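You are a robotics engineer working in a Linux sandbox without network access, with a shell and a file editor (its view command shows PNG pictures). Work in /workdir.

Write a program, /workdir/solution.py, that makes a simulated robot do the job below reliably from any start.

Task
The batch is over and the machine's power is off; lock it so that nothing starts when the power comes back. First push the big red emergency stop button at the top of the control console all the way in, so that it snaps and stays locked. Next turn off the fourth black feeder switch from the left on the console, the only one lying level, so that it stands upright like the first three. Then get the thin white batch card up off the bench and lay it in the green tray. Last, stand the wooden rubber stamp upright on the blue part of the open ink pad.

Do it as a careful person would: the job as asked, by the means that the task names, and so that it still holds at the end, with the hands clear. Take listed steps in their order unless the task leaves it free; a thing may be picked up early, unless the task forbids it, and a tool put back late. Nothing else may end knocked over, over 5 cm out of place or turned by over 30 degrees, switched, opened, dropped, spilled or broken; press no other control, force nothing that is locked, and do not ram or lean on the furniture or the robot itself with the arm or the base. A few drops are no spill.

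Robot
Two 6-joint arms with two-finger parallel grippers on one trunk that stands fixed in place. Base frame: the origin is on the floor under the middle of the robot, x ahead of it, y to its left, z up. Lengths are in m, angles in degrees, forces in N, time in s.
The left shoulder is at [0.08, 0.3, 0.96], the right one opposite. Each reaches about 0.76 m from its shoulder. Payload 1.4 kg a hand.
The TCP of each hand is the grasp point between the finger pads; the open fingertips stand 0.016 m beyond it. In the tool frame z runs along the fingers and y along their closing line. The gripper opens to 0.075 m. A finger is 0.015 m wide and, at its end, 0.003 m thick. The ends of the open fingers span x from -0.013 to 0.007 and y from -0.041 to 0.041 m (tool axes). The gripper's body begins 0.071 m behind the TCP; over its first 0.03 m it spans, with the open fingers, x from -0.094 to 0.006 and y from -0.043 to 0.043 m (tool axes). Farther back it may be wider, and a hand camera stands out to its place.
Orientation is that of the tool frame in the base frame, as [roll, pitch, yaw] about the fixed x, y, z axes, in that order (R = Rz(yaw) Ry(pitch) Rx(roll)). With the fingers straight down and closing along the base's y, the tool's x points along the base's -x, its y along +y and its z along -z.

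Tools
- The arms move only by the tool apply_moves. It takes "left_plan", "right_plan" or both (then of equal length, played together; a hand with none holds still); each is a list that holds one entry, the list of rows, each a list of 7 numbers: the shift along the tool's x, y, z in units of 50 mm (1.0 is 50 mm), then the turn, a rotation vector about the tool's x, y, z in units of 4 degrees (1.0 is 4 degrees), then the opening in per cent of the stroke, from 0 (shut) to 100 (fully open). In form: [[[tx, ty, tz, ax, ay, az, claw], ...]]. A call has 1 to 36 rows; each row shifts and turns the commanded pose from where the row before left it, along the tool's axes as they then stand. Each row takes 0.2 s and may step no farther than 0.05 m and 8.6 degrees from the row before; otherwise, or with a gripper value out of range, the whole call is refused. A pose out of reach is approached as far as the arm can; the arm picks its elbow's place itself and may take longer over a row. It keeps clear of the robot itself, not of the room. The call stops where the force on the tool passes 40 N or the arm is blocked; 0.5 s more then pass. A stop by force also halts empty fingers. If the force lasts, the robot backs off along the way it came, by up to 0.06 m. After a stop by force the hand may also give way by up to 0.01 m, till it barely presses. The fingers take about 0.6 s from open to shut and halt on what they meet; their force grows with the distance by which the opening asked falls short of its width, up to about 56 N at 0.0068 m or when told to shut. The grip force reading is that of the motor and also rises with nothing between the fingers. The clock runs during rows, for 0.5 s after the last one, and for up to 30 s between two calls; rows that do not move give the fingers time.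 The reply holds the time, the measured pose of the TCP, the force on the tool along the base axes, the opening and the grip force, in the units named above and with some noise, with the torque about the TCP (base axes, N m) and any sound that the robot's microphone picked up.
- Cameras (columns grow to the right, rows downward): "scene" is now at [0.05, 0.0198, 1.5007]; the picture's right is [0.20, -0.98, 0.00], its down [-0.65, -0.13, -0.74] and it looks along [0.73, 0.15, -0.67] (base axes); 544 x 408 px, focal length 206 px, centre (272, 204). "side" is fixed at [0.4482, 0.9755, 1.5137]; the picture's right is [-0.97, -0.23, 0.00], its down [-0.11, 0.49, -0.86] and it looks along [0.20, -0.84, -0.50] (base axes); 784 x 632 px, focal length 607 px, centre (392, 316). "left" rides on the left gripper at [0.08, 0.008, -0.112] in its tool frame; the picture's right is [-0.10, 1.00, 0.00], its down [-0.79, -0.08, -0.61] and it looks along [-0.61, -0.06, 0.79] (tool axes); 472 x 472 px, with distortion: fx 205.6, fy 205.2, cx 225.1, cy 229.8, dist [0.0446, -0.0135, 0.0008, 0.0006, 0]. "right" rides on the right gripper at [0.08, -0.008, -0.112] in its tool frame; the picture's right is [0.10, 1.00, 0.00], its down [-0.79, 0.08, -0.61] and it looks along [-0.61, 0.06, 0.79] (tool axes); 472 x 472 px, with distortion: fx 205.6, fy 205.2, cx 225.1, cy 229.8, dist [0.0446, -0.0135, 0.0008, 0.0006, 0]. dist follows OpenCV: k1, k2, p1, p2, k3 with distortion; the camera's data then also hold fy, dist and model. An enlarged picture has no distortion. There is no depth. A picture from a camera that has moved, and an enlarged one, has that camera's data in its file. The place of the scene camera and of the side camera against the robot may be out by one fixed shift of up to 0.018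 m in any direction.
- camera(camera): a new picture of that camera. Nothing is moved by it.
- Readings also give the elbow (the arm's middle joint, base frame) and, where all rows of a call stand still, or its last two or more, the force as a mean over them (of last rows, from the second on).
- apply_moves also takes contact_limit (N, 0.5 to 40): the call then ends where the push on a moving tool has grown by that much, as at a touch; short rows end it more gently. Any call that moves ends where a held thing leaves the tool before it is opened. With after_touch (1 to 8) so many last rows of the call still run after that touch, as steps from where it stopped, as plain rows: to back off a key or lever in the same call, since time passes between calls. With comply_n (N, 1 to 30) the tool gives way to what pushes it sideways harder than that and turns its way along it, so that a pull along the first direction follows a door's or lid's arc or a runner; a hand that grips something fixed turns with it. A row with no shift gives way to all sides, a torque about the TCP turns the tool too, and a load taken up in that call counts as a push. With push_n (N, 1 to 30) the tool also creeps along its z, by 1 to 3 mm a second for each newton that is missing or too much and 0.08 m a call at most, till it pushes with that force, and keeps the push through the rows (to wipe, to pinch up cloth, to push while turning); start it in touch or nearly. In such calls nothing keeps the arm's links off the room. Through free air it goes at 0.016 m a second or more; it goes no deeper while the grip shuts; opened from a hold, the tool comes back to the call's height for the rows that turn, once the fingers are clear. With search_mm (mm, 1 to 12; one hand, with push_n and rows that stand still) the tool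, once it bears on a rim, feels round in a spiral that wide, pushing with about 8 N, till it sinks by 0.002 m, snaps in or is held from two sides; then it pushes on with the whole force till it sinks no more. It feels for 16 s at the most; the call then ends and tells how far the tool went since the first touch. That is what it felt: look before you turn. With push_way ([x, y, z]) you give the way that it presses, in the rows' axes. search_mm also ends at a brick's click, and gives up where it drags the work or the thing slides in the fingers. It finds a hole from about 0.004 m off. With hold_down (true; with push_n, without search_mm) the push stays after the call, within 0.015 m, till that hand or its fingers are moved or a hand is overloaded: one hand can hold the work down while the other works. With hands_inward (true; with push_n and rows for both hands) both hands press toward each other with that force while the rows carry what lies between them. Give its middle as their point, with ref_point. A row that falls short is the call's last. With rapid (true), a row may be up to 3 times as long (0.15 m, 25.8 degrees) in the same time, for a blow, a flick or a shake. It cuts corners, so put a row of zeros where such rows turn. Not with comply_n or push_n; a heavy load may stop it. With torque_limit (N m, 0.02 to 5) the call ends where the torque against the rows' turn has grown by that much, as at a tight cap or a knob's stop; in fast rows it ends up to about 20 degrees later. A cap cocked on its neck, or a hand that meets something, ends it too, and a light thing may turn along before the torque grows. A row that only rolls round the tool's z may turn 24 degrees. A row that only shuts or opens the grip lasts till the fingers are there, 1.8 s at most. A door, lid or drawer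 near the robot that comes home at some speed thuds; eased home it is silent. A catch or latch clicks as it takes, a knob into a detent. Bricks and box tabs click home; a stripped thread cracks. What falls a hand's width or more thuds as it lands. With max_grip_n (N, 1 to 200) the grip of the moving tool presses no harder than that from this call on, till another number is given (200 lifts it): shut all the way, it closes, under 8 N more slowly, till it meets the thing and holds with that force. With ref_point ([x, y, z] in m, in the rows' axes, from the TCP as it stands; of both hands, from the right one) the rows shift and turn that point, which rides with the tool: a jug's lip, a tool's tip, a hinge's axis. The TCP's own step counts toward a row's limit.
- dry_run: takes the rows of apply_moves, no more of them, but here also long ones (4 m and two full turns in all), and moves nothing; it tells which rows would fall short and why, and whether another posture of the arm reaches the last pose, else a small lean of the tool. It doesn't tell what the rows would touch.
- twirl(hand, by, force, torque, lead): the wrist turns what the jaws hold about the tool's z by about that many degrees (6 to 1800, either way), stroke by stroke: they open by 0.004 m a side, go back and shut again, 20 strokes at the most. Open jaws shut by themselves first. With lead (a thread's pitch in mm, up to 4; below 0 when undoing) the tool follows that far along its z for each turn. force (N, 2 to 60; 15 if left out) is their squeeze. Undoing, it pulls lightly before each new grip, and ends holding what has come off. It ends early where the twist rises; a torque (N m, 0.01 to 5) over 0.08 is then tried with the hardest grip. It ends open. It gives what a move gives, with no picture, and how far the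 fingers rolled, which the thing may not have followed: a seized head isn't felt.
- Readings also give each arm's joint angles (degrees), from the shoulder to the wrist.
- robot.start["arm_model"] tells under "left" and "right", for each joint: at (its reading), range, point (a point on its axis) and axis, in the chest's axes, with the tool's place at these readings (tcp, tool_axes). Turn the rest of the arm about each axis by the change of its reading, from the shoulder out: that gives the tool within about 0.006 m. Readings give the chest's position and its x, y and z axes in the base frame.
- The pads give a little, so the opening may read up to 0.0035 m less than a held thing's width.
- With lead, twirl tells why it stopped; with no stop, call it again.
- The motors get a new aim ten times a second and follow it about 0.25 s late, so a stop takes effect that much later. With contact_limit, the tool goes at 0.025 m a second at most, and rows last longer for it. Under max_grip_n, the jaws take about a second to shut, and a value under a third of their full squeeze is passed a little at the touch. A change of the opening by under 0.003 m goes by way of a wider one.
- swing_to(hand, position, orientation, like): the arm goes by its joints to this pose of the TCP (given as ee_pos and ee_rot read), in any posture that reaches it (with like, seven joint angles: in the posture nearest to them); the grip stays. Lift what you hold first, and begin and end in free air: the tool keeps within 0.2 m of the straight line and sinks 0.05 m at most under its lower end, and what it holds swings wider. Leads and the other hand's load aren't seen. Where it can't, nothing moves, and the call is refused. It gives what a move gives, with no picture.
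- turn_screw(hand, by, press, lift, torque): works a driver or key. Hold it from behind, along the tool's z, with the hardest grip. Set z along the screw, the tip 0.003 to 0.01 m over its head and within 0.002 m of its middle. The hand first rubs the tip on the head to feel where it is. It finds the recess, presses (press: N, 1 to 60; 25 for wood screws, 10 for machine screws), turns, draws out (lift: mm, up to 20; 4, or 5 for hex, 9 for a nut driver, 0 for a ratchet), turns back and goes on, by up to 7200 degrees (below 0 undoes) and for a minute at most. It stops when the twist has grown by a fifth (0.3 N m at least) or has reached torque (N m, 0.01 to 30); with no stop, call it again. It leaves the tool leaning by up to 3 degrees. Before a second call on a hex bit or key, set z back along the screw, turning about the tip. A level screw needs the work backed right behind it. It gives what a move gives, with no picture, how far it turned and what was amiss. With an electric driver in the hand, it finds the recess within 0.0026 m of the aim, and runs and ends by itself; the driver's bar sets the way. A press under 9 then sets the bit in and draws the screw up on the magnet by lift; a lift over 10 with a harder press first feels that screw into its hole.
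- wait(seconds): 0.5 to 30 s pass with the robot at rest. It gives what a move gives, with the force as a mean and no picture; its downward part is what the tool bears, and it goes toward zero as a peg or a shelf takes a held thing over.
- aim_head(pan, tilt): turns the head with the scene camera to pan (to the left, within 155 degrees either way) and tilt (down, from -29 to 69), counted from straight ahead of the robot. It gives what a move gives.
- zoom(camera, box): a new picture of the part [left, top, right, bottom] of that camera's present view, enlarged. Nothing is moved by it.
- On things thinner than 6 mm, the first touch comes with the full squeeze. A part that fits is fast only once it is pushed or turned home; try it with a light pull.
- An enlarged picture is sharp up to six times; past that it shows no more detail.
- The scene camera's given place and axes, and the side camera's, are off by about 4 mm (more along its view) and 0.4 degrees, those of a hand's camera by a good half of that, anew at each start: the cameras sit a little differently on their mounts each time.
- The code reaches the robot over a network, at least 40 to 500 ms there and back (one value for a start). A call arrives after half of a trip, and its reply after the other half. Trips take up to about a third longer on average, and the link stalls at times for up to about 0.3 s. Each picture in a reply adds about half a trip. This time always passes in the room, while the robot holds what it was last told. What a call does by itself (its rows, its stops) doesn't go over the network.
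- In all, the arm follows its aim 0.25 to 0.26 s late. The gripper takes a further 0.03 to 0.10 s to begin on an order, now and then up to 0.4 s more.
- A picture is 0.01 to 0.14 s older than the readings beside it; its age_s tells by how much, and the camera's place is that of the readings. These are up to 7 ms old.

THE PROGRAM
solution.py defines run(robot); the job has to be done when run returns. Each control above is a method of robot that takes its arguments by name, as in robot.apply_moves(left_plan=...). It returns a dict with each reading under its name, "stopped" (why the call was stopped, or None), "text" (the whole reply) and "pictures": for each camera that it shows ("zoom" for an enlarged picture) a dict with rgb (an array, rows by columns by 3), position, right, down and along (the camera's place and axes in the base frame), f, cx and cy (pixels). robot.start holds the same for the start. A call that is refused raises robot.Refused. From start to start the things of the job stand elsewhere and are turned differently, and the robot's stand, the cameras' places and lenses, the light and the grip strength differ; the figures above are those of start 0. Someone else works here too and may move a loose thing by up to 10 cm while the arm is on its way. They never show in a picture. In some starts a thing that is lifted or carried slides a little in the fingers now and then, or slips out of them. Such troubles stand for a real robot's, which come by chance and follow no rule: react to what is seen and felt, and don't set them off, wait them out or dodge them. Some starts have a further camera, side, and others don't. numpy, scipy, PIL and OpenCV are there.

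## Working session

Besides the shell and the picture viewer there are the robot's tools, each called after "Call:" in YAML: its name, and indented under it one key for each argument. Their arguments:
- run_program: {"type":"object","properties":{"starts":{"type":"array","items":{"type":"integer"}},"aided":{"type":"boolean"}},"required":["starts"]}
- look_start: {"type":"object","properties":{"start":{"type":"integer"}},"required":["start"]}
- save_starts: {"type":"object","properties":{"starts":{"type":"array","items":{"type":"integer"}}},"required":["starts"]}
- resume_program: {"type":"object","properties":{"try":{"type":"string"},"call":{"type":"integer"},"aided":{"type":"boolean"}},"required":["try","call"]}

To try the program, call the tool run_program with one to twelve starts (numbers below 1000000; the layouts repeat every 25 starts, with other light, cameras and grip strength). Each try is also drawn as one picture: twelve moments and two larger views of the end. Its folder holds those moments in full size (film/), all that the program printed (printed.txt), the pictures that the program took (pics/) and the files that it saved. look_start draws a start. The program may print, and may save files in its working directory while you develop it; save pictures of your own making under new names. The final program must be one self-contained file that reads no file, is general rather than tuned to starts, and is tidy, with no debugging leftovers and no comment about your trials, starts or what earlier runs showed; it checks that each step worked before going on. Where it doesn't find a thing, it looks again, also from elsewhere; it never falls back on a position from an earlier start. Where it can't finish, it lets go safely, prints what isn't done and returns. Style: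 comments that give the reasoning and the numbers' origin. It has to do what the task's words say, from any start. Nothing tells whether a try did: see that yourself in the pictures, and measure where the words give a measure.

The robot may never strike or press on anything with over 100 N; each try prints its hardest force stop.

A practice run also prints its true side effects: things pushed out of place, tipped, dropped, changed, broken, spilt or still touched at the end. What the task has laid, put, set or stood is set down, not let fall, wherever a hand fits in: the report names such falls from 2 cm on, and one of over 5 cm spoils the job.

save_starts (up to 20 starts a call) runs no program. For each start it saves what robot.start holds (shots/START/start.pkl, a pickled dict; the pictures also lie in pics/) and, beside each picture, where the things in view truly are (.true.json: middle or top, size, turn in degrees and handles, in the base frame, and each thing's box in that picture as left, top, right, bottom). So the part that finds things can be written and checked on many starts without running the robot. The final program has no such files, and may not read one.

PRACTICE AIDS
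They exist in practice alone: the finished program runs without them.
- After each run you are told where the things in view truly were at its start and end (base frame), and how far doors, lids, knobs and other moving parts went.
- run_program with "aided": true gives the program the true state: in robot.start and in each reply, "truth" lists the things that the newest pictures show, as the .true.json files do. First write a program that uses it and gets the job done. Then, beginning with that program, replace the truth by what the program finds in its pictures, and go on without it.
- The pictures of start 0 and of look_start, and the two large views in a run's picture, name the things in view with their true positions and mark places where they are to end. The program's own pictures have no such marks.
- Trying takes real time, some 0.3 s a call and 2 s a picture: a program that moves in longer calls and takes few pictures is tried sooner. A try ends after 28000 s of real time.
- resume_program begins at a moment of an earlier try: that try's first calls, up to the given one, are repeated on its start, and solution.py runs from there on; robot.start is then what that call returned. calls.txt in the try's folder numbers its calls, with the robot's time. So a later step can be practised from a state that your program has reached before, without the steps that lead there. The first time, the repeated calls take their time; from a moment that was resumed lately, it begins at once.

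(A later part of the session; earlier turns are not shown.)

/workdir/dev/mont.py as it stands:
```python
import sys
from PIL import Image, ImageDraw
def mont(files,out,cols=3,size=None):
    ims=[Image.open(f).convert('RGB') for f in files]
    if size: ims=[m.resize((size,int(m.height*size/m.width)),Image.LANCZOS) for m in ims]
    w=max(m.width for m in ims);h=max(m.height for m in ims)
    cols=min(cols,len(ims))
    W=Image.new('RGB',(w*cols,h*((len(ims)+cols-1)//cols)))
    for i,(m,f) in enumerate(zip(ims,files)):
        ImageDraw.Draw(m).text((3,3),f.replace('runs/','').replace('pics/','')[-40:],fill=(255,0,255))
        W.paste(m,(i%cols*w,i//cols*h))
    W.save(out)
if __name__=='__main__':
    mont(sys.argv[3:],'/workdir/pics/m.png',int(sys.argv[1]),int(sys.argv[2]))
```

Call:
run_program:
  starts: [137,138,139,140,141,142,143,144,145,146,147,148]

```text
start 137: the program ran to its end; ended at 309 s after 202 calls; force stops 0; side effects: none; picture: runs/038_start137/film.png
truly, at the start (base frame, m): emergency stop middle [0.788, 0.22, 1.175], slid to 0.0 (shut 0.0, open 0.008); end cap feeder switch middle [0.807, 0.317, 1.015], turned to 90.0 degrees (shut 0.0, open 90.0); index card middle [0.467, 0.252, 0.88], turned 137.0 degrees; passed tray middle [0.614, -0.013, 0.9], turned -26.0 degrees; rubber stamp middle [0.638, 0.129, 0.919], turned -100.0 degrees; ink pad top [0.579, 0.403, 0.894], turned -171.0 degrees; ink pad middle [0.585, 0.367, 0.888], turned -171.0 degrees; tools drawer middle [0.581, 0.22, 0.766], slid to 0.0 (shut 0.0, open 0.4); keys drawer middle [0.581, 0.22, 0.651], slid to 0.0 (shut 0.0, open 0.4); kitchen scale tare button middle [0.614, -0.515, 0.899], slid to -0.0 (shut 0.0, open 0.002); kitchen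 scale middle [0.7, -0.46, 0.889], turned -90.0 degrees
truly, at the end (base frame, m): emergency stop middle [0.796, 0.22, 1.175], slid to 0.008 (shut 0.0, open 0.008); end cap feeder switch middle [0.807, 0.317, 1.015], turned to -0.0 degrees (shut 0.0, open 90.0); index card middle [0.62, -0.006, 0.883], turned 149.0 degrees; passed tray middle [0.614, -0.013, 0.9], turned -26.0 degrees; rubber stamp middle [0.578, 0.402, 0.933], turned 8.0 degrees; ink pad top [0.579, 0.403, 0.894], turned -171.0 degrees
truly, parts that move: emergency stop slides from 0 (shut) to 8 (open) mm: 0 at the start, 0 to 8 on the way, 8 at the end; end cap feeder switch turns from 0 (shut) to 90 (open) degrees: 90 at the start, -0 to 90 on the way, -0 at the end; tools drawer slides from 0 (shut) to 400 (open) mm: 0 at the start, 0 to 0 on the way, 0 at the end; keys drawer slides from 0 (shut) to 400 (open) mm: 0 at the start, 0 to 0 on the way, 0 at the end; kitchen scale tare button slides from 0 (shut) to 2 (open) mm: -0 at the start, -0 to -0 on the way, -0 at the end; valve body feeder switch turns from 0 (shut) to 90 (open) degrees: 0 at the start, 0 to 0 on the way, 0 at the end; index button slides from 0 (shut) to 4 (open) mm: -0 at the start, -0 to -0 on the way, -0 at the end; stop button slides from 0 (shut) to 4 (open) mm: -0 at the start, -0 to -0 on the way, -0 at the end
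All four steps are done.

start 138: the program ran to its end; ended at 416 s after 228 calls; force stops 1, the hardest at 40 N; side effects: none; picture: runs/038_start138/film.png
truly, at the start (base frame, m): emergency stop middle [0.788, 0.22, 1.175], slid to 0.0 (shut 0.0, open 0.008); end cap feeder switch middle [0.807, 0.317, 1.015], turned to 90.0 degrees (shut 0.0, open 90.0); index card middle [0.47, 0.096, 0.88], turned 32.0 degrees; passed tray middle [0.638, -0.021, 0.9], turned -89.0 degrees; rubber stamp middle [0.629, 0.252, 0.919], turned 88.0 degrees; ink pad top [0.383, 0.288, 0.894], turned 2.0 degrees; ink pad middle [0.382, 0.324, 0.888], turned 2.0 degrees; tools drawer middle [0.581, 0.22, 0.766], slid to 0.0 (shut 0.0, open 0.4); kitchen scale tare button middle [0.614, -0.515, 0.899], slid to -0.0 (shut 0.0, open 0.002); keys drawer middle [0.581, 0.22, 0.651], slid to 0.0 (shut 0.0, open 0.4); kitchen scale middle [0.7, -0.46, 0.889], turned -90.0 degrees
truly, at the end (base frame, m): emergency stop middle [0.796, 0.22, 1.175], slid to 0.008 (shut 0.0, open 0.008); end cap feeder switch middle [0.807, 0.317, 1.015], turned to -0.0 degrees (shut 0.0, open 90.0); index card middle [0.645, -0.022, 0.883], turned 93.0 degrees; passed tray middle [0.638, -0.021, 0.9], turned -89.0 degrees; rubber stamp middle [0.383, 0.29, 0.933], turned 2.0 degrees; ink pad top [0.383, 0.288, 0.894], turned 2.0 degrees; ink pad middle [0.382, 0.324, 0.888], turned 2.0 degrees
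truly, parts that move: emergency stop slides from 0 (shut) to 8 (open) mm: 0 at the start, 0 to 8 on the way, 8 at the end; end cap feeder switch turns from 0 (shut) to 90 (open) degrees: 90 at the start, -0 to 90 on the way, -0 at the end; tools drawer slides from 0 (shut) to 400 (open) mm: 0 at the start, 0 to 0 on the way, 0 at the end; kitchen scale tare button slides from 0 (shut) to 2 (open) mm: -0 at the start, -0 to -0 on the way, -0 at the end; keys drawer slides from 0 (shut) to 400 (open) mm: 0 at the start, 0 to 0 on the way, 0 at the end; index button slides from 0 (shut) to 4 (open) mm: -0 at the start, -0 to -0 on the way, -0 at the end; valve body feeder switch turns from 0 (shut) to 90 (open) degrees: 0 at the start, 0 to 0 on the way, 0 at the end; stop button slides from 0 (shut) to 4 (open) mm: -0 at the start, -0 to -0 on the way, -0 at the end
All four steps are done.

start 139: the program ran to its end; ended at 393 s after 245 calls; force stops 1, the hardest at 40 N; side effects: none; picture: runs/038_start139/film.png
truly, at the start (base frame, m): emergency stop middle [0.738, -0.08, 1.175], slid to 0.0 (shut 0.0, open 0.008); end cap feeder switch middle [0.757, 0.017, 1.015], turned to 90.0 degrees (shut 0.0, open 90.0); index card middle [0.348, -0.087, 0.88], turned -63.0 degrees; passed tray middle [0.544, -0.399, 0.9], turned -28.0 degrees; rubber stamp middle [0.615, -0.116, 0.919], turned -29.0 degrees; ink pad top [0.395, 0.127, 0.894], turned 65.0 degrees; ink pad middle [0.362, 0.143, 0.888], turned 65.0 degrees
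truly, at the end (base frame, m): emergency stop middle [0.746, -0.08, 1.175], slid to 0.008 (shut 0.0, open 0.008); end cap feeder switch middle [0.757, 0.017, 1.015], turned to -0.0 degrees (shut 0.0, open 90.0); index card middle [0.549, -0.393, 0.883], turned -35.0 degrees; passed tray middle [0.544, -0.399, 0.9], turned -28.0 degrees; rubber stamp middle [0.394, 0.117, 0.933], turned 63.0 degrees; ink pad top [0.395, 0.127, 0.894], turned 65.0 degrees
truly, parts that move: emergency stop slides from 0 (shut) to 8 (open) mm: 0 at the start, 0 to 8 on the way, 8 at the end; end cap feeder switch turns from 0 (shut) to 90 (open) degrees: 90 at the start, -0 to 90 on the way, -0 at the end; start button slides from 0 (shut) to 4 (open) mm: -0 at the start, -0 to -0 on the way, -0 at the end; reset button slides from 0 (shut) to 4 (open) mm: -0 at the start, -0 to -0 on the way, -0 at the end; main housing feeder switch turns from 0 (shut) to 90 (open) degrees: 0 at the start, 0 to 0 on the way, 0 at the end; spare housing feeder switch turns from 0 (shut) to 90 (open) degrees: 0 at the start, 0 to 0 on the way, 0 at the end; stop button slides from 0 (shut) to 4 (open) mm: -0 at the start, -0 to -0 on the way, -0 at the end; valve body feeder switch turns from 0 (shut) to 90 (open) degrees: 0 at the start, 0 to 0 on the way, 0 at the end
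All four steps are done.

start 140: the program ran to its end; ended at 421 s after 244 calls; force stops 0; side effects: none; picture: runs/038_start140/film.png
truly, at the start (base frame, m): emergency stop middle [0.791, 0.253, 1.175], slid to 0.0 (shut 0.0, open 0.008); end cap feeder switch middle [0.736, 0.335, 1.015], turned to 90.0 degrees (shut 0.0, open 90.0); index card middle [0.595, -0.012, 0.88], turned 176.0 degrees; passed tray middle [0.79, -0.06, 0.9], turned 52.0 degrees; rubber stamp middle [0.704, 0.206, 0.919], turned -130.0 degrees; ink pad top [0.435, 0.108, 0.894], turned -60.0 degrees; main switch middle [0.606, 0.465, 0.932], turned to 0.0 degrees (shut 0.0, open 90.0); spare housing feeder switch middle [0.596, 0.475, 1.015], turned to 0.0 degrees (shut 0.0, open 90.0); main housing feeder switch middle [0.642, 0.429, 1.015], turned to 0.0 degrees (shut 0.0, open 90.0); ink pad middle [0.466, 0.126, 0.888], turned -60.0 degrees; reset button middle [0.599, 0.479, 1.085], slid to -0.0 (shut 0.0, open 0.004); air shut-off valve middle [0.692, 0.381, 0.932], turned to 90.0 degrees (shut 0.0, open 90.0); start button middle [0.646, 0.432, 1.085], slid to -0.0 (shut 0.0, open 0.004); valve body feeder switch middle [0.689, 0.382, 1.015], turned to 0.0 degrees (shut 0.0, open 90.0); stop button middle [0.692, 0.385, 1.085], slid to -0.0 (shut 0.0, open 0.004); pressure regulator middle [0.777, 0.296, 0.932], turned to 120.0 degrees (shut -120.0, open 120.0)
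truly, at the end (base frame, m): emergency stop middle [0.796, 0.259, 1.175], slid to 0.008 (shut 0.0, open 0.008); end cap feeder switch middle [0.736, 0.335, 1.015], turned to 0.3 degrees (shut 0.0, open 90.0); index card middle [0.797, -0.064, 0.883], turned -134.0 degrees; passed tray middle [0.79, -0.06, 0.9], turned 52.0 degrees; rubber stamp middle [0.438, 0.113, 0.933], turned 120.0 degrees; ink pad top [0.435, 0.108, 0.894], turned -60.0 degrees
truly, parts that move: emergency stop slides from 0 (shut) to 8 (open) mm: 0 at the start, 0 to 8 on the way, 8 at the end; end cap feeder switch turns from 0 (shut) to 90 (open) degrees: 90 at the start, -0 to 90 on the way, 0.3 at the end; main switch turns from 0 (shut) to 90 (open) degrees: 0 at the start, 0 to 0 on the way, 0 at the end; spare housing feeder switch turns from 0 (shut) to 90 (open) degrees: 0 at the start, 0 to 0 on the way, 0 at the end; main housing feeder switch turns from 0 (shut) to 90 (open) degrees: 0 at the start, 0 to 0 on the way, 0 at the end; reset button slides from 0 (shut) to 4 (open) mm: -0 at the start, -0 to -0 on the way, -0 at the end; air shut-off valve turns from 0 (shut) to 90 (open) degrees: 90 at the start, 90 to 90 on the way, 90 at the end; start button slides from 0 (shut) to 4 (open) mm: -0 at the start, -0 to -0 on the way, -0 at the end
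All four steps are done.

start 141: the program ran to its end; ended at 414 s after 219 calls; force stops 0; side effects: none; picture: runs/038_start141/film.png
truly, at the start (base frame, m): emergency stop middle [0.791, 0.253, 1.175], slid to 0.0 (shut 0.0, open 0.008); end cap feeder switch middle [0.736, 0.335, 1.015], turned to 90.0 degrees (shut 0.0, open 90.0); index card middle [0.576, -0.01, 0.88], turned -24.0 degrees; passed tray middle [0.692, -0.19, 0.9], turned 112.0 degrees; rubber stamp middle [0.642, 0.075, 0.919], turned -80.0 degrees; ink pad top [0.443, 0.244, 0.894], turned -32.0 degrees; ink pad middle [0.462, 0.275, 0.888], turned -32.0 degrees; main switch middle [0.606, 0.465, 0.932], turned to 0.0 degrees (shut 0.0, open 90.0); spare housing feeder switch middle [0.596, 0.475, 1.015], turned to 0.0 degrees (shut 0.0, open 90.0); main housing feeder switch middle [0.642, 0.429, 1.015], turned to 0.0 degrees (shut 0.0, open 90.0); reset button middle [0.599, 0.479, 1.085], slid to -0.0 (shut 0.0, open 0.004); air shut-off valve middle [0.692, 0.381, 0.932], turned to 90.0 degrees (shut 0.0, open 90.0); start button middle [0.646, 0.432, 1.085], slid to -0.0 (shut 0.0, open 0.004); valve body feeder switch middle [0.689, 0.382, 1.015], turned to 0.0 degrees (shut 0.0, open 90.0); stop button middle [0.692, 0.385, 1.085], slid to -0.0 (shut 0.0, open 0.004)
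truly, at the end (base frame, m): emergency stop middle [0.796, 0.259, 1.175], slid to 0.008 (shut 0.0, open 0.008); end cap feeder switch middle [0.736, 0.335, 1.015], turned to 0.0 degrees (shut 0.0, open 90.0); index card middle [0.698, -0.19, 0.883], turned -70.0 degrees; passed tray middle [0.692, -0.19, 0.9], turned 112.0 degrees; rubber stamp middle [0.445, 0.243, 0.933], turned -34.0 degrees; ink pad top [0.443, 0.244, 0.894], turned -32.0 degrees
truly, parts that move: emergency stop slides from 0 (shut) to 8 (open) mm: 0 at the start, 0 to 8 on the way, 8 at the end; end cap feeder switch turns from 0 (shut) to 90 (open) degrees: 90 at the start, -0 to 90 on the way, 0 at the end; main switch turns from 0 (shut) to 90 (open) degrees: 0 at the start, 0 to 0 on the way, 0 at the end; spare housing feeder switch turns from 0 (shut) to 90 (open) degrees: 0 at the start, 0 to 0 on the way, 0 at the end; main housing feeder switch turns from 0 (shut) to 90 (open) degrees: 0 at the start, 0 to 0 on the way, 0 at the end; reset button slides from 0 (shut) to 4 (open) mm: -0 at the start, -0 to -0 on the way, -0 at the end; air shut-off valve turns from 0 (shut) to 90 (open) degrees: 90 at the start, 90 to 90 on the way, 90 at the end; start button slides from 0 (shut) to 4 (open) mm: -0 at the start, -0 to -0 on the way, -0 at the end
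All four steps are done.

start 142: the program ran to its end; ended at 377 s after 211 calls; force stops 0; side effects: none; picture: runs/038_start142/film.png
truly, at the start (base frame, m): emergency stop middle [0.788, -0.23, 1.175], slid to 0.0 (shut 0.0, open 0.008); end cap feeder switch middle [0.807, -0.133, 1.015], turned to 90.0 degrees (shut 0.0, open 90.0); index card middle [0.441, -0.393, 0.88], turned -55.0 degrees; passed tray middle [0.637, -0.409, 0.9], turned -94.0 degrees; rubber stamp middle [0.696, -0.234, 0.919], turned -154.0 degrees; ink pad top [0.528, -0.072, 0.894], turned 52.0 degrees; tools drawer middle [0.581, -0.23, 0.766], slid to 0.0 (shut 0.0, open 0.4); ink pad middle [0.499, -0.05, 0.888], turned 52.0 degrees; keys drawer middle [0.581, -0.23, 0.651], slid to 0.0 (shut 0.0, open 0.4)
truly, at the end (base frame, m): emergency stop middle [0.796, -0.23, 1.175], slid to 0.008 (shut 0.0, open 0.008); end cap feeder switch middle [0.807, -0.133, 1.015], turned to 0.4 degrees (shut 0.0, open 90.0); index card middle [0.641, -0.405, 0.883], turned -95.0 degrees; passed tray middle [0.637, -0.409, 0.9], turned -94.0 degrees; rubber stamp middle [0.523, -0.073, 0.933], turned -128.0 degrees; ink pad top [0.528, -0.072, 0.894], turned 52.0 degrees
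truly, parts that move: emergency stop slides from 0 (shut) to 8 (open) mm: 0 at the start, 0 to 8 on the way, 8 at the end; end cap feeder switch turns from 0 (shut) to 90 (open) degrees: 90 at the start, -0 to 90 on the way, 0.4 at the end; tools drawer slides from 0 (shut) to 400 (open) mm: 0 at the start, 0 to 0 on the way, 0 at the end; keys drawer slides from 0 (shut) to 400 (open) mm: 0 at the start, 0 to 0 on the way, 0 at the end; reset button slides from 0 (shut) to 4 (open) mm: -0 at the start, -0 to -0 on the way, -0 at the end; spare housing feeder switch turns from 0 (shut) to 90 (open) degrees: 0 at the start, 0 to 0 on the way, 0 at the end; start button slides from 0 (shut) to 4 (open) mm: -0 at the start, -0 to -0 on the way, -0 at the end; main housing feeder switch turns from 0 (shut) to 90 (open) degrees: 0 at the start, 0 to 0 on the way, 0 at the end
Looking again: the right hand does not find the card where it was
All four steps are done.

start 143: the program ran to its end; ended at 417 s after 231 calls; force stops 0; side effects: none; picture: runs/038_start143/film.png
truly, at the start (base frame, m): emergency stop middle [0.788, 0.27, 1.175], slid to 0.0 (shut 0.0, open 0.008); end cap feeder switch middle [0.807, 0.367, 1.015], turned to 90.0 degrees (shut 0.0, open 90.0); index card middle [0.495, 0.209, 0.88], turned 137.0 degrees; passed tray middle [0.495, 0.006, 0.9], turned 55.0 degrees; rubber stamp middle [0.643, 0.178, 0.919], turned -16.0 degrees; ink pad top [0.557, 0.349, 0.894], turned 28.0 degrees; ink pad middle [0.54, 0.381, 0.888], turned 28.0 degrees; tools drawer middle [0.581, 0.27, 0.766], slid to 0.0 (shut 0.0, open 0.4); kitchen scale tare button middle [0.614, -0.465, 0.899], slid to -0.0 (shut 0.0, open 0.002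); keys drawer middle [0.581, 0.27, 0.651], slid to 0.0 (shut 0.0, open 0.4); kitchen scale middle [0.7, -0.41, 0.889], turned -90.0 degrees
truly, at the end (base frame, m): emergency stop middle [0.796, 0.27, 1.175], slid to 0.008 (shut 0.0, open 0.008); end cap feeder switch middle [0.807, 0.367, 1.015], turned to -0.0 degrees (shut 0.0, open 90.0); index card middle [0.507, 0.001, 0.883], turned 55.0 degrees; passed tray middle [0.495, 0.006, 0.9], turned 55.0 degrees; rubber stamp middle [0.554, 0.346, 0.933], turned 30.0 degrees; ink pad top [0.557, 0.349, 0.894], turned 28.0 degrees
truly, parts that move: emergency stop slides from 0 (shut) to 8 (open) mm: 0 at the start, 0 to 8 on the way, 8 at the end; end cap feeder switch turns from 0 (shut) to 90 (open) degrees: 90 at the start, -0 to 90 on the way, -0 at the end; tools drawer slides from 0 (shut) to 400 (open) mm: 0 at the start, 0 to 0 on the way, 0 at the end; kitchen scale tare button slides from 0 (shut) to 2 (open) mm: -0 at the start, -0 to -0 on the way, -0 at the end; keys drawer slides from 0 (shut) to 400 (open) mm: 0 at the start, 0 to 0 on the way, 0 at the end; index button slides from 0 (shut) to 4 (open) mm: -0 at the start, -0 to -0 on the way, -0 at the end; slides button slides from 0 (shut) to 4 (open) mm: -0 at the start, -0 to -0 on the way, -0 at the end; valve body feeder switch turns from 0 (shut) to 90 (open) degrees: 0 at the start, 0 to 0 on the way, 0 at the end
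Looking again: the left hand does not find the card where it was
All four steps are done.

start 144: the program ran to its end; ended at 272 s after 191 calls; force stops 0; side effects: none; picture: runs/038_start144/film.png
truly, at the start (base frame, m): emergency stop middle [0.788, 0.27, 1.175], slid to 0.0 (shut 0.0, open 0.008); end cap feeder switch middle [0.807, 0.367, 1.015], turned to 90.0 degrees (shut 0.0, open 90.0); index card middle [0.457, 0.306, 0.88], turned -179.0 degrees; passed tray middle [0.426, -0.041, 0.9], turned -177.0 degrees; rubber stamp middle [0.649, 0.228, 0.919], turned 27.0 degrees; ink pad top [0.615, 0.397, 0.894], turned 41.0 degrees; tools drawer middle [0.581, 0.27, 0.766], slid to 0.0 (shut 0.0, open 0.4); ink pad middle [0.591, 0.424, 0.888], turned 41.0 degrees; kitchen scale tare button middle [0.614, -0.465, 0.899], slid to -0.0 (shut 0.0, open 0.002); keys drawer middle [0.581, 0.27, 0.651], slid to 0.0 (shut 0.0, open 0.4); kitchen scale middle [0.7, -0.41, 0.889], turned -90.0 degrees
truly, at the end (base frame, m): emergency stop middle [0.796, 0.27, 1.175], slid to 0.008 (shut 0.0, open 0.008); end cap feeder switch middle [0.807, 0.367, 1.015], turned to -0.0 degrees (shut 0.0, open 90.0); index card middle [0.426, -0.052, 0.883], turned -174.0 degrees; passed tray middle [0.426, -0.041, 0.9], turned -177.0 degrees; rubber stamp middle [0.612, 0.398, 0.933], turned 39.0 degrees; ink pad top [0.615, 0.397, 0.894], turned 41.0 degrees
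truly, parts that move: emergency stop slides from 0 (shut) to 8 (open) mm: 0 at the start, 0 to 8 on the way, 8 at the end; end cap feeder switch turns from 0 (shut) to 90 (open) degrees: 90 at the start, -0 to 90 on the way, -0 at the end; tools drawer slides from 0 (shut) to 400 (open) mm: 0 at the start, 0 to 0 on the way, 0 at the end; kitchen scale tare button slides from 0 (shut) to 2 (open) mm: -0 at the start, -0 to -0 on the way, -0 at the end; keys drawer slides from 0 (shut) to 400 (open) mm: 0 at the start, 0 to 0 on the way, 0 at the end; index button slides from 0 (shut) to 4 (open) mm: -0 at the start, -0 to -0 on the way, -0 at the end; slides button slides from 0 (shut) to 4 (open) mm: -0 at the start, -0 to -0 on the way, -0 at the end; stop button slides from 0 (shut) to 4 (open) mm: -0 at the start, -0 to -0 on the way, -0 at the end
All four steps are done.

start 145: the program ran to its end; ended at 334 s after 241 calls; force stops 0; side effects: none; picture: runs/038_start145/film.png
truly, at the start (base frame, m): emergency stop middle [0.738, 0.12, 1.175], slid to 0.0 (shut 0.0, open 0.008); end cap feeder switch middle [0.757, 0.217, 1.015], turned to 90.0 degrees (shut 0.0, open 90.0); index card middle [0.347, 0.077, 0.88], turned -140.0 degrees; passed tray middle [0.549, -0.154, 0.9], turned -179.0 degrees; rubber stamp middle [0.471, 0.094, 0.919], turned 48.0 degrees; ink pad top [0.355, 0.2, 0.894], turned 2.0 degrees; ink pad middle [0.354, 0.236, 0.888], turned 2.0 degrees; tools drawer middle [0.531, 0.12, 0.766], slid to 0.0 (shut 0.0, open 0.4); kitchen scale middle [0.65, -0.56, 0.889], turned -90.0 degrees
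truly, at the end (base frame, m): emergency stop middle [0.746, 0.12, 1.175], slid to 0.008 (shut 0.0, open 0.008); end cap feeder switch middle [0.757, 0.217, 1.015], turned to -0.0 degrees (shut 0.0, open 90.0); index card middle [0.551, -0.156, 0.883], turned -178.0 degrees; passed tray middle [0.549, -0.154, 0.9], turned -179.0 degrees; rubber stamp middle [0.355, 0.204, 0.933], turned 2.0 degrees; ink pad top [0.355, 0.2, 0.894], turned 2.0 degrees
truly, parts that move: emergency stop slides from 0 (shut) to 8 (open) mm: 0 at the start, 0 to 8 on the way, 8 at the end; end cap feeder switch turns from 0 (shut) to 90 (open) degrees: 90 at the start, -0 to 90 on the way, -0 at the end; tools drawer slides from 0 (shut) to 400 (open) mm: 0 at the start, 0 to 0 on the way, 0 at the end; stop button slides from 0 (shut) to 4 (open) mm: -0 at the start, -0 to -0 on the way, -0 at the end; valve body feeder switch turns from 0 (shut) to 90 (open) degrees: 0 at the start, 0 to 0 on the way, 0 at the end; index button slides from 0 (shut) to 4 (open) mm: -0 at the start, -0 to -0 on the way, -0 at the end; start button slides from 0 (shut) to 4 (open) mm: -0 at the start, -0 to -0 on the way, -0 at the end; main housing feeder switch turns from 0 (shut) to 90 (open) degrees: 0 at the start, 0 to 0 on the way, 0 at the end
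Looking again: the card has not followed the fingertip
All four steps are done.

start 146: the program ran to its end; ended at 335 s after 198 calls; force stops 0; side effects: none; picture: runs/038_start146/film.png
truly, at the start (base frame, m): emergency stop middle [0.788, 0.22, 1.175], slid to 0.0 (shut 0.0, open 0.008); end cap feeder switch middle [0.807, 0.317, 1.015], turned to 90.0 degrees (shut 0.0, open 90.0); index card middle [0.486, 0.111, 0.88], turned -5.0 degrees; passed tray middle [0.442, -0.075, 0.9], turned 102.0 degrees; rubber stamp middle [0.637, 0.108, 0.919], turned -174.0 degrees; ink pad top [0.489, 0.485, 0.894], turned -90.0 degrees; ink pad middle [0.525, 0.485, 0.888], turned -90.0 degrees; tools drawer middle [0.581, 0.22, 0.766], slid to 0.0 (shut 0.0, open 0.4); keys drawer middle [0.581, 0.22, 0.651], slid to 0.0 (shut 0.0, open 0.4); kitchen scale tare button middle [0.614, -0.515, 0.899], slid to -0.0 (shut 0.0, open 0.002); kitchen scale middle [0.7, -0.46, 0.889], turned -90.0 degrees
truly, at the end (base frame, m): emergency stop middle [0.796, 0.22, 1.175], slid to 0.008 (shut 0.0, open 0.008); end cap feeder switch middle [0.807, 0.317, 1.015], turned to 0.4 degrees (shut 0.0, open 90.0); index card middle [0.452, -0.074, 0.883], turned -82.0 degrees; passed tray middle [0.442, -0.075, 0.9], turned 102.0 degrees; rubber stamp middle [0.485, 0.479, 0.933], turned -92.0 degrees; ink pad top [0.489, 0.485, 0.894], turned -90.0 degrees
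truly, parts that move: emergency stop slides from 0 (shut) to 8 (open) mm: 0 at the start, 0 to 8 on the way, 8 at the end; end cap feeder switch turns from 0 (shut) to 90 (open) degrees: 90 at the start, -0 to 90 on the way, 0.4 at the end; tools drawer slides from 0 (shut) to 400 (open) mm: 0 at the start, 0 to 0 on the way, 0 at the end; keys drawer slides from 0 (shut) to 400 (open) mm: 0 at the start, 0 to 0 on the way, 0 at the end; kitchen scale tare button slides from 0 (shut) to 2 (open) mm: -0 at the start, -0 to -0 on the way, -0 at the end; index button slides from 0 (shut) to 4 (open) mm: -0 at the start, -0 to -0 on the way, -0 at the end; stop button slides from 0 (shut) to 4 (open) mm: -0 at the start, -0 to -0 on the way, -0 at the end; valve body feeder switch turns from 0 (shut) to 90 (open) degrees: 0 at the start, 0 to 0 on the way, 0 at the end
All four steps are done.

start 147: the program ran to its end; ended at 359 s after 222 calls; force stops 0; side effects: none; picture: runs/038_start147/film.png
truly, at the start (base frame, m): emergency stop middle [0.791, 0.253, 1.175], slid to 0.0 (shut 0.0, open 0.008); end cap feeder switch middle [0.736, 0.335, 1.015], turned to 90.0 degrees (shut 0.0, open 90.0); index card middle [0.525, 0.051, 0.88], turned -5.0 degrees; passed tray middle [0.654, -0.169, 0.9], turned -41.0 degrees; rubber stamp middle [0.67, -0.016, 0.919], turned -89.0 degrees; ink pad top [0.541, 0.229, 0.894], turned -48.0 degrees; ink pad middle [0.568, 0.253, 0.888], turned -48.0 degrees; main switch middle [0.606, 0.465, 0.932], turned to 0.0 degrees (shut 0.0, open 90.0); spare housing feeder switch middle [0.596, 0.475, 1.015], turned to 0.0 degrees (shut 0.0, open 90.0); main housing feeder switch middle [0.642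, 0.429, 1.015], turned to 0.0 degrees (shut 0.0, open 90.0); reset button middle [0.599, 0.479, 1.085], slid to -0.0 (shut 0.0, open 0.004); air shut-off valve middle [0.692, 0.381, 0.932], turned to 90.0 degrees (shut 0.0, open 90.0); start button middle [0.646, 0.432, 1.085], slid to -0.0 (shut 0.0, open 0.004); valve body feeder switch middle [0.689, 0.382, 1.015], turned to 0.0 degrees (shut 0.0, open 90.0); stop button middle [0.692, 0.385, 1.085], slid to -0.0 (shut 0.0, open 0.004)
truly, at the end (base frame, m): emergency stop middle [0.796, 0.259, 1.175], slid to 0.008 (shut 0.0, open 0.008); end cap feeder switch middle [0.736, 0.335, 1.015], turned to -0.0 degrees (shut 0.0, open 90.0); index card middle [0.66, -0.167, 0.883], turned -49.0 degrees; passed tray middle [0.654, -0.169, 0.9], turned -41.0 degrees; rubber stamp middle [0.538, 0.231, 0.933], turned -50.0 degrees; ink pad top [0.541, 0.229, 0.894], turned -48.0 degrees
truly, parts that move: emergency stop slides from 0 (shut) to 8 (open) mm: 0 at the start, 0 to 8 on the way, 8 at the end; end cap feeder switch turns from 0 (shut) to 90 (open) degrees: 90 at the start, -0 to 90 on the way, -0 at the end; main switch turns from 0 (shut) to 90 (open) degrees: 0 at the start, 0 to 0 on the way, 0 at the end; spare housing feeder switch turns from 0 (shut) to 90 (open) degrees: 0 at the start, 0 to 0 on the way, 0 at the end; main housing feeder switch turns from 0 (shut) to 90 (open) degrees: 0 at the start, 0 to 0 on the way, 0 at the end; reset button slides from 0 (shut) to 4 (open) mm: -0 at the start, -0 to -0 on the way, -0 at the end; air shut-off valve turns from 0 (shut) to 90 (open) degrees: 90 at the start, 90 to 90 on the way, 90 at the end; start button slides from 0 (shut) to 4 (open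) mm: -0 at the start, -0 to -0 on the way, -0 at the end
All four steps are done.

start 148: the program ran to its end; ended at 307 s after 180 calls; force stops 0; side effects: none; picture: runs/038_start148/film.png
truly, at the start (base frame, m): emergency stop middle [0.788, 0.27, 1.175], slid to 0.0 (shut 0.0, open 0.008); end cap feeder switch middle [0.807, 0.367, 1.015], turned to 90.0 degrees (shut 0.0, open 90.0); index card middle [0.465, 0.217, 0.88], turned 114.0 degrees; passed tray middle [0.559, -0.026, 0.9], turned -169.0 degrees; rubber stamp middle [0.594, 0.186, 0.919], turned 89.0 degrees; ink pad top [0.652, 0.453, 0.894], turned 27.0 degrees; tools drawer middle [0.581, 0.27, 0.766], slid to 0.0 (shut 0.0, open 0.4); kitchen scale tare button middle [0.614, -0.465, 0.899], slid to -0.0 (shut 0.0, open 0.002); keys drawer middle [0.581, 0.27, 0.651], slid to 0.0 (shut 0.0, open 0.4); ink pad middle [0.635, 0.485, 0.888], turned 27.0 degrees; kitchen scale middle [0.7, -0.41, 0.889], turned -90.0 degrees
truly, at the end (base frame, m): emergency stop middle [0.796, 0.27, 1.175], slid to 0.008 (shut 0.0, open 0.008); end cap feeder switch middle [0.807, 0.367, 1.015], turned to -0.0 degrees (shut 0.0, open 90.0); index card middle [0.57, -0.018, 0.883], turned -176.0 degrees; passed tray middle [0.559, -0.026, 0.9], turned -169.0 degrees; rubber stamp middle [0.648, 0.452, 0.933], turned -153.0 degrees; ink pad top [0.652, 0.453, 0.894], turned 27.0 degrees
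truly, parts that move: emergency stop slides from 0 (shut) to 8 (open) mm: 0 at the start, 0 to 8 on the way, 8 at the end; end cap feeder switch turns from 0 (shut) to 90 (open) degrees: 90 at the start, -0 to 90 on the way, -0 at the end; tools drawer slides from 0 (shut) to 400 (open) mm: 0 at the start, 0 to 0 on the way, 0 at the end; kitchen scale tare button slides from 0 (shut) to 2 (open) mm: -0 at the start, -0 to -0 on the way, -0 at the end; keys drawer slides from 0 (shut) to 400 (open) mm: 0 at the start, 0 to 0 on the way, 0 at the end; index button slides from 0 (shut) to 4 (open) mm: -0 at the start, -0 to -0 on the way, -0 at the end; slides button slides from 0 (shut) to 4 (open) mm: -0 at the start, -0 to -0 on the way, -0 at the end; stop button slides from 0 (shut) to 4 (open) mm: -0 at the start, -0 to -0 on the way, -0 at the end
All four steps are done.
```

View /workdir/runs/038_start145/film.png

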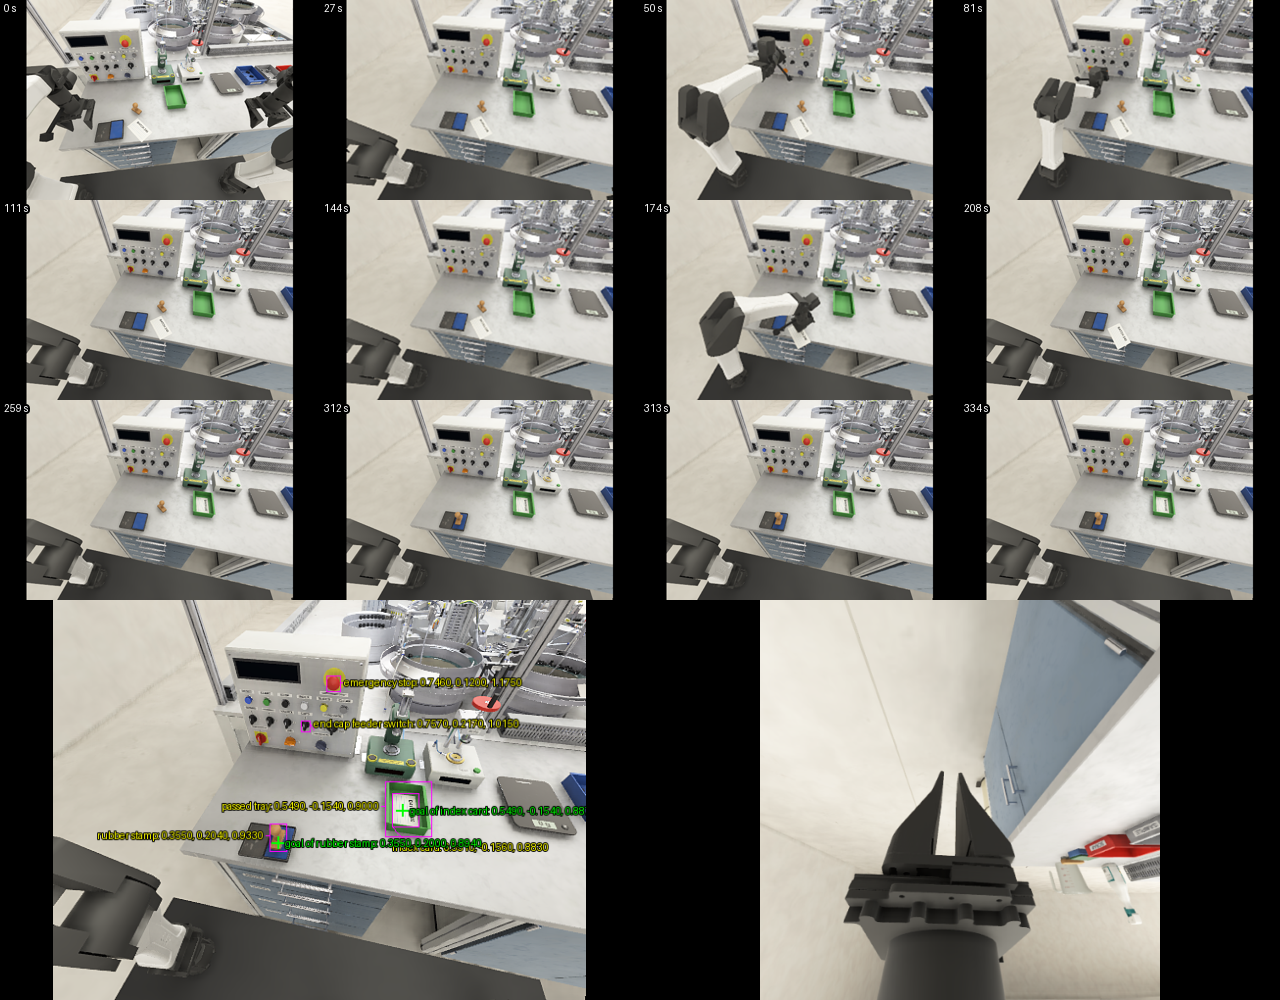

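```bash
cd /workdir && ls runs/038_start145/pics | grep -e 'left.png' -e 'right.png' -e scene.png | tr '\n' ' ' | sed 's/.png//g'
```

```text
000_left 000_right 000_scene 006_scene 008_scene 010_scene 017_left 023_right 027_scene 034_left 036_left 048_scene 051_scene 058_left 060_left 072_scene 075_scene 080_scene 082_scene 087_right 090_right 095_right 099_right 104_scene 109_scene 111_scene 114_left 118_left 122_left 128_left 132_left 141_left 145_left 154_left 158_left 167_left 171_scene 176_scene 178_scene 183_right 189_scene 193_right 202_scene 207_scene 209_scene 216_left 220_left 226_left 228_left 236_scene 244_scene 247_scene 250_scene 258_scene 260_scene 
```

```bash
cd /workdir && p=runs/038_start145/pics; python3 dev/mont.py 4 330 $p/087_right.png $p/090_right.png $p/095_right.png $p/099_right.png
```

```text
(no output)
```

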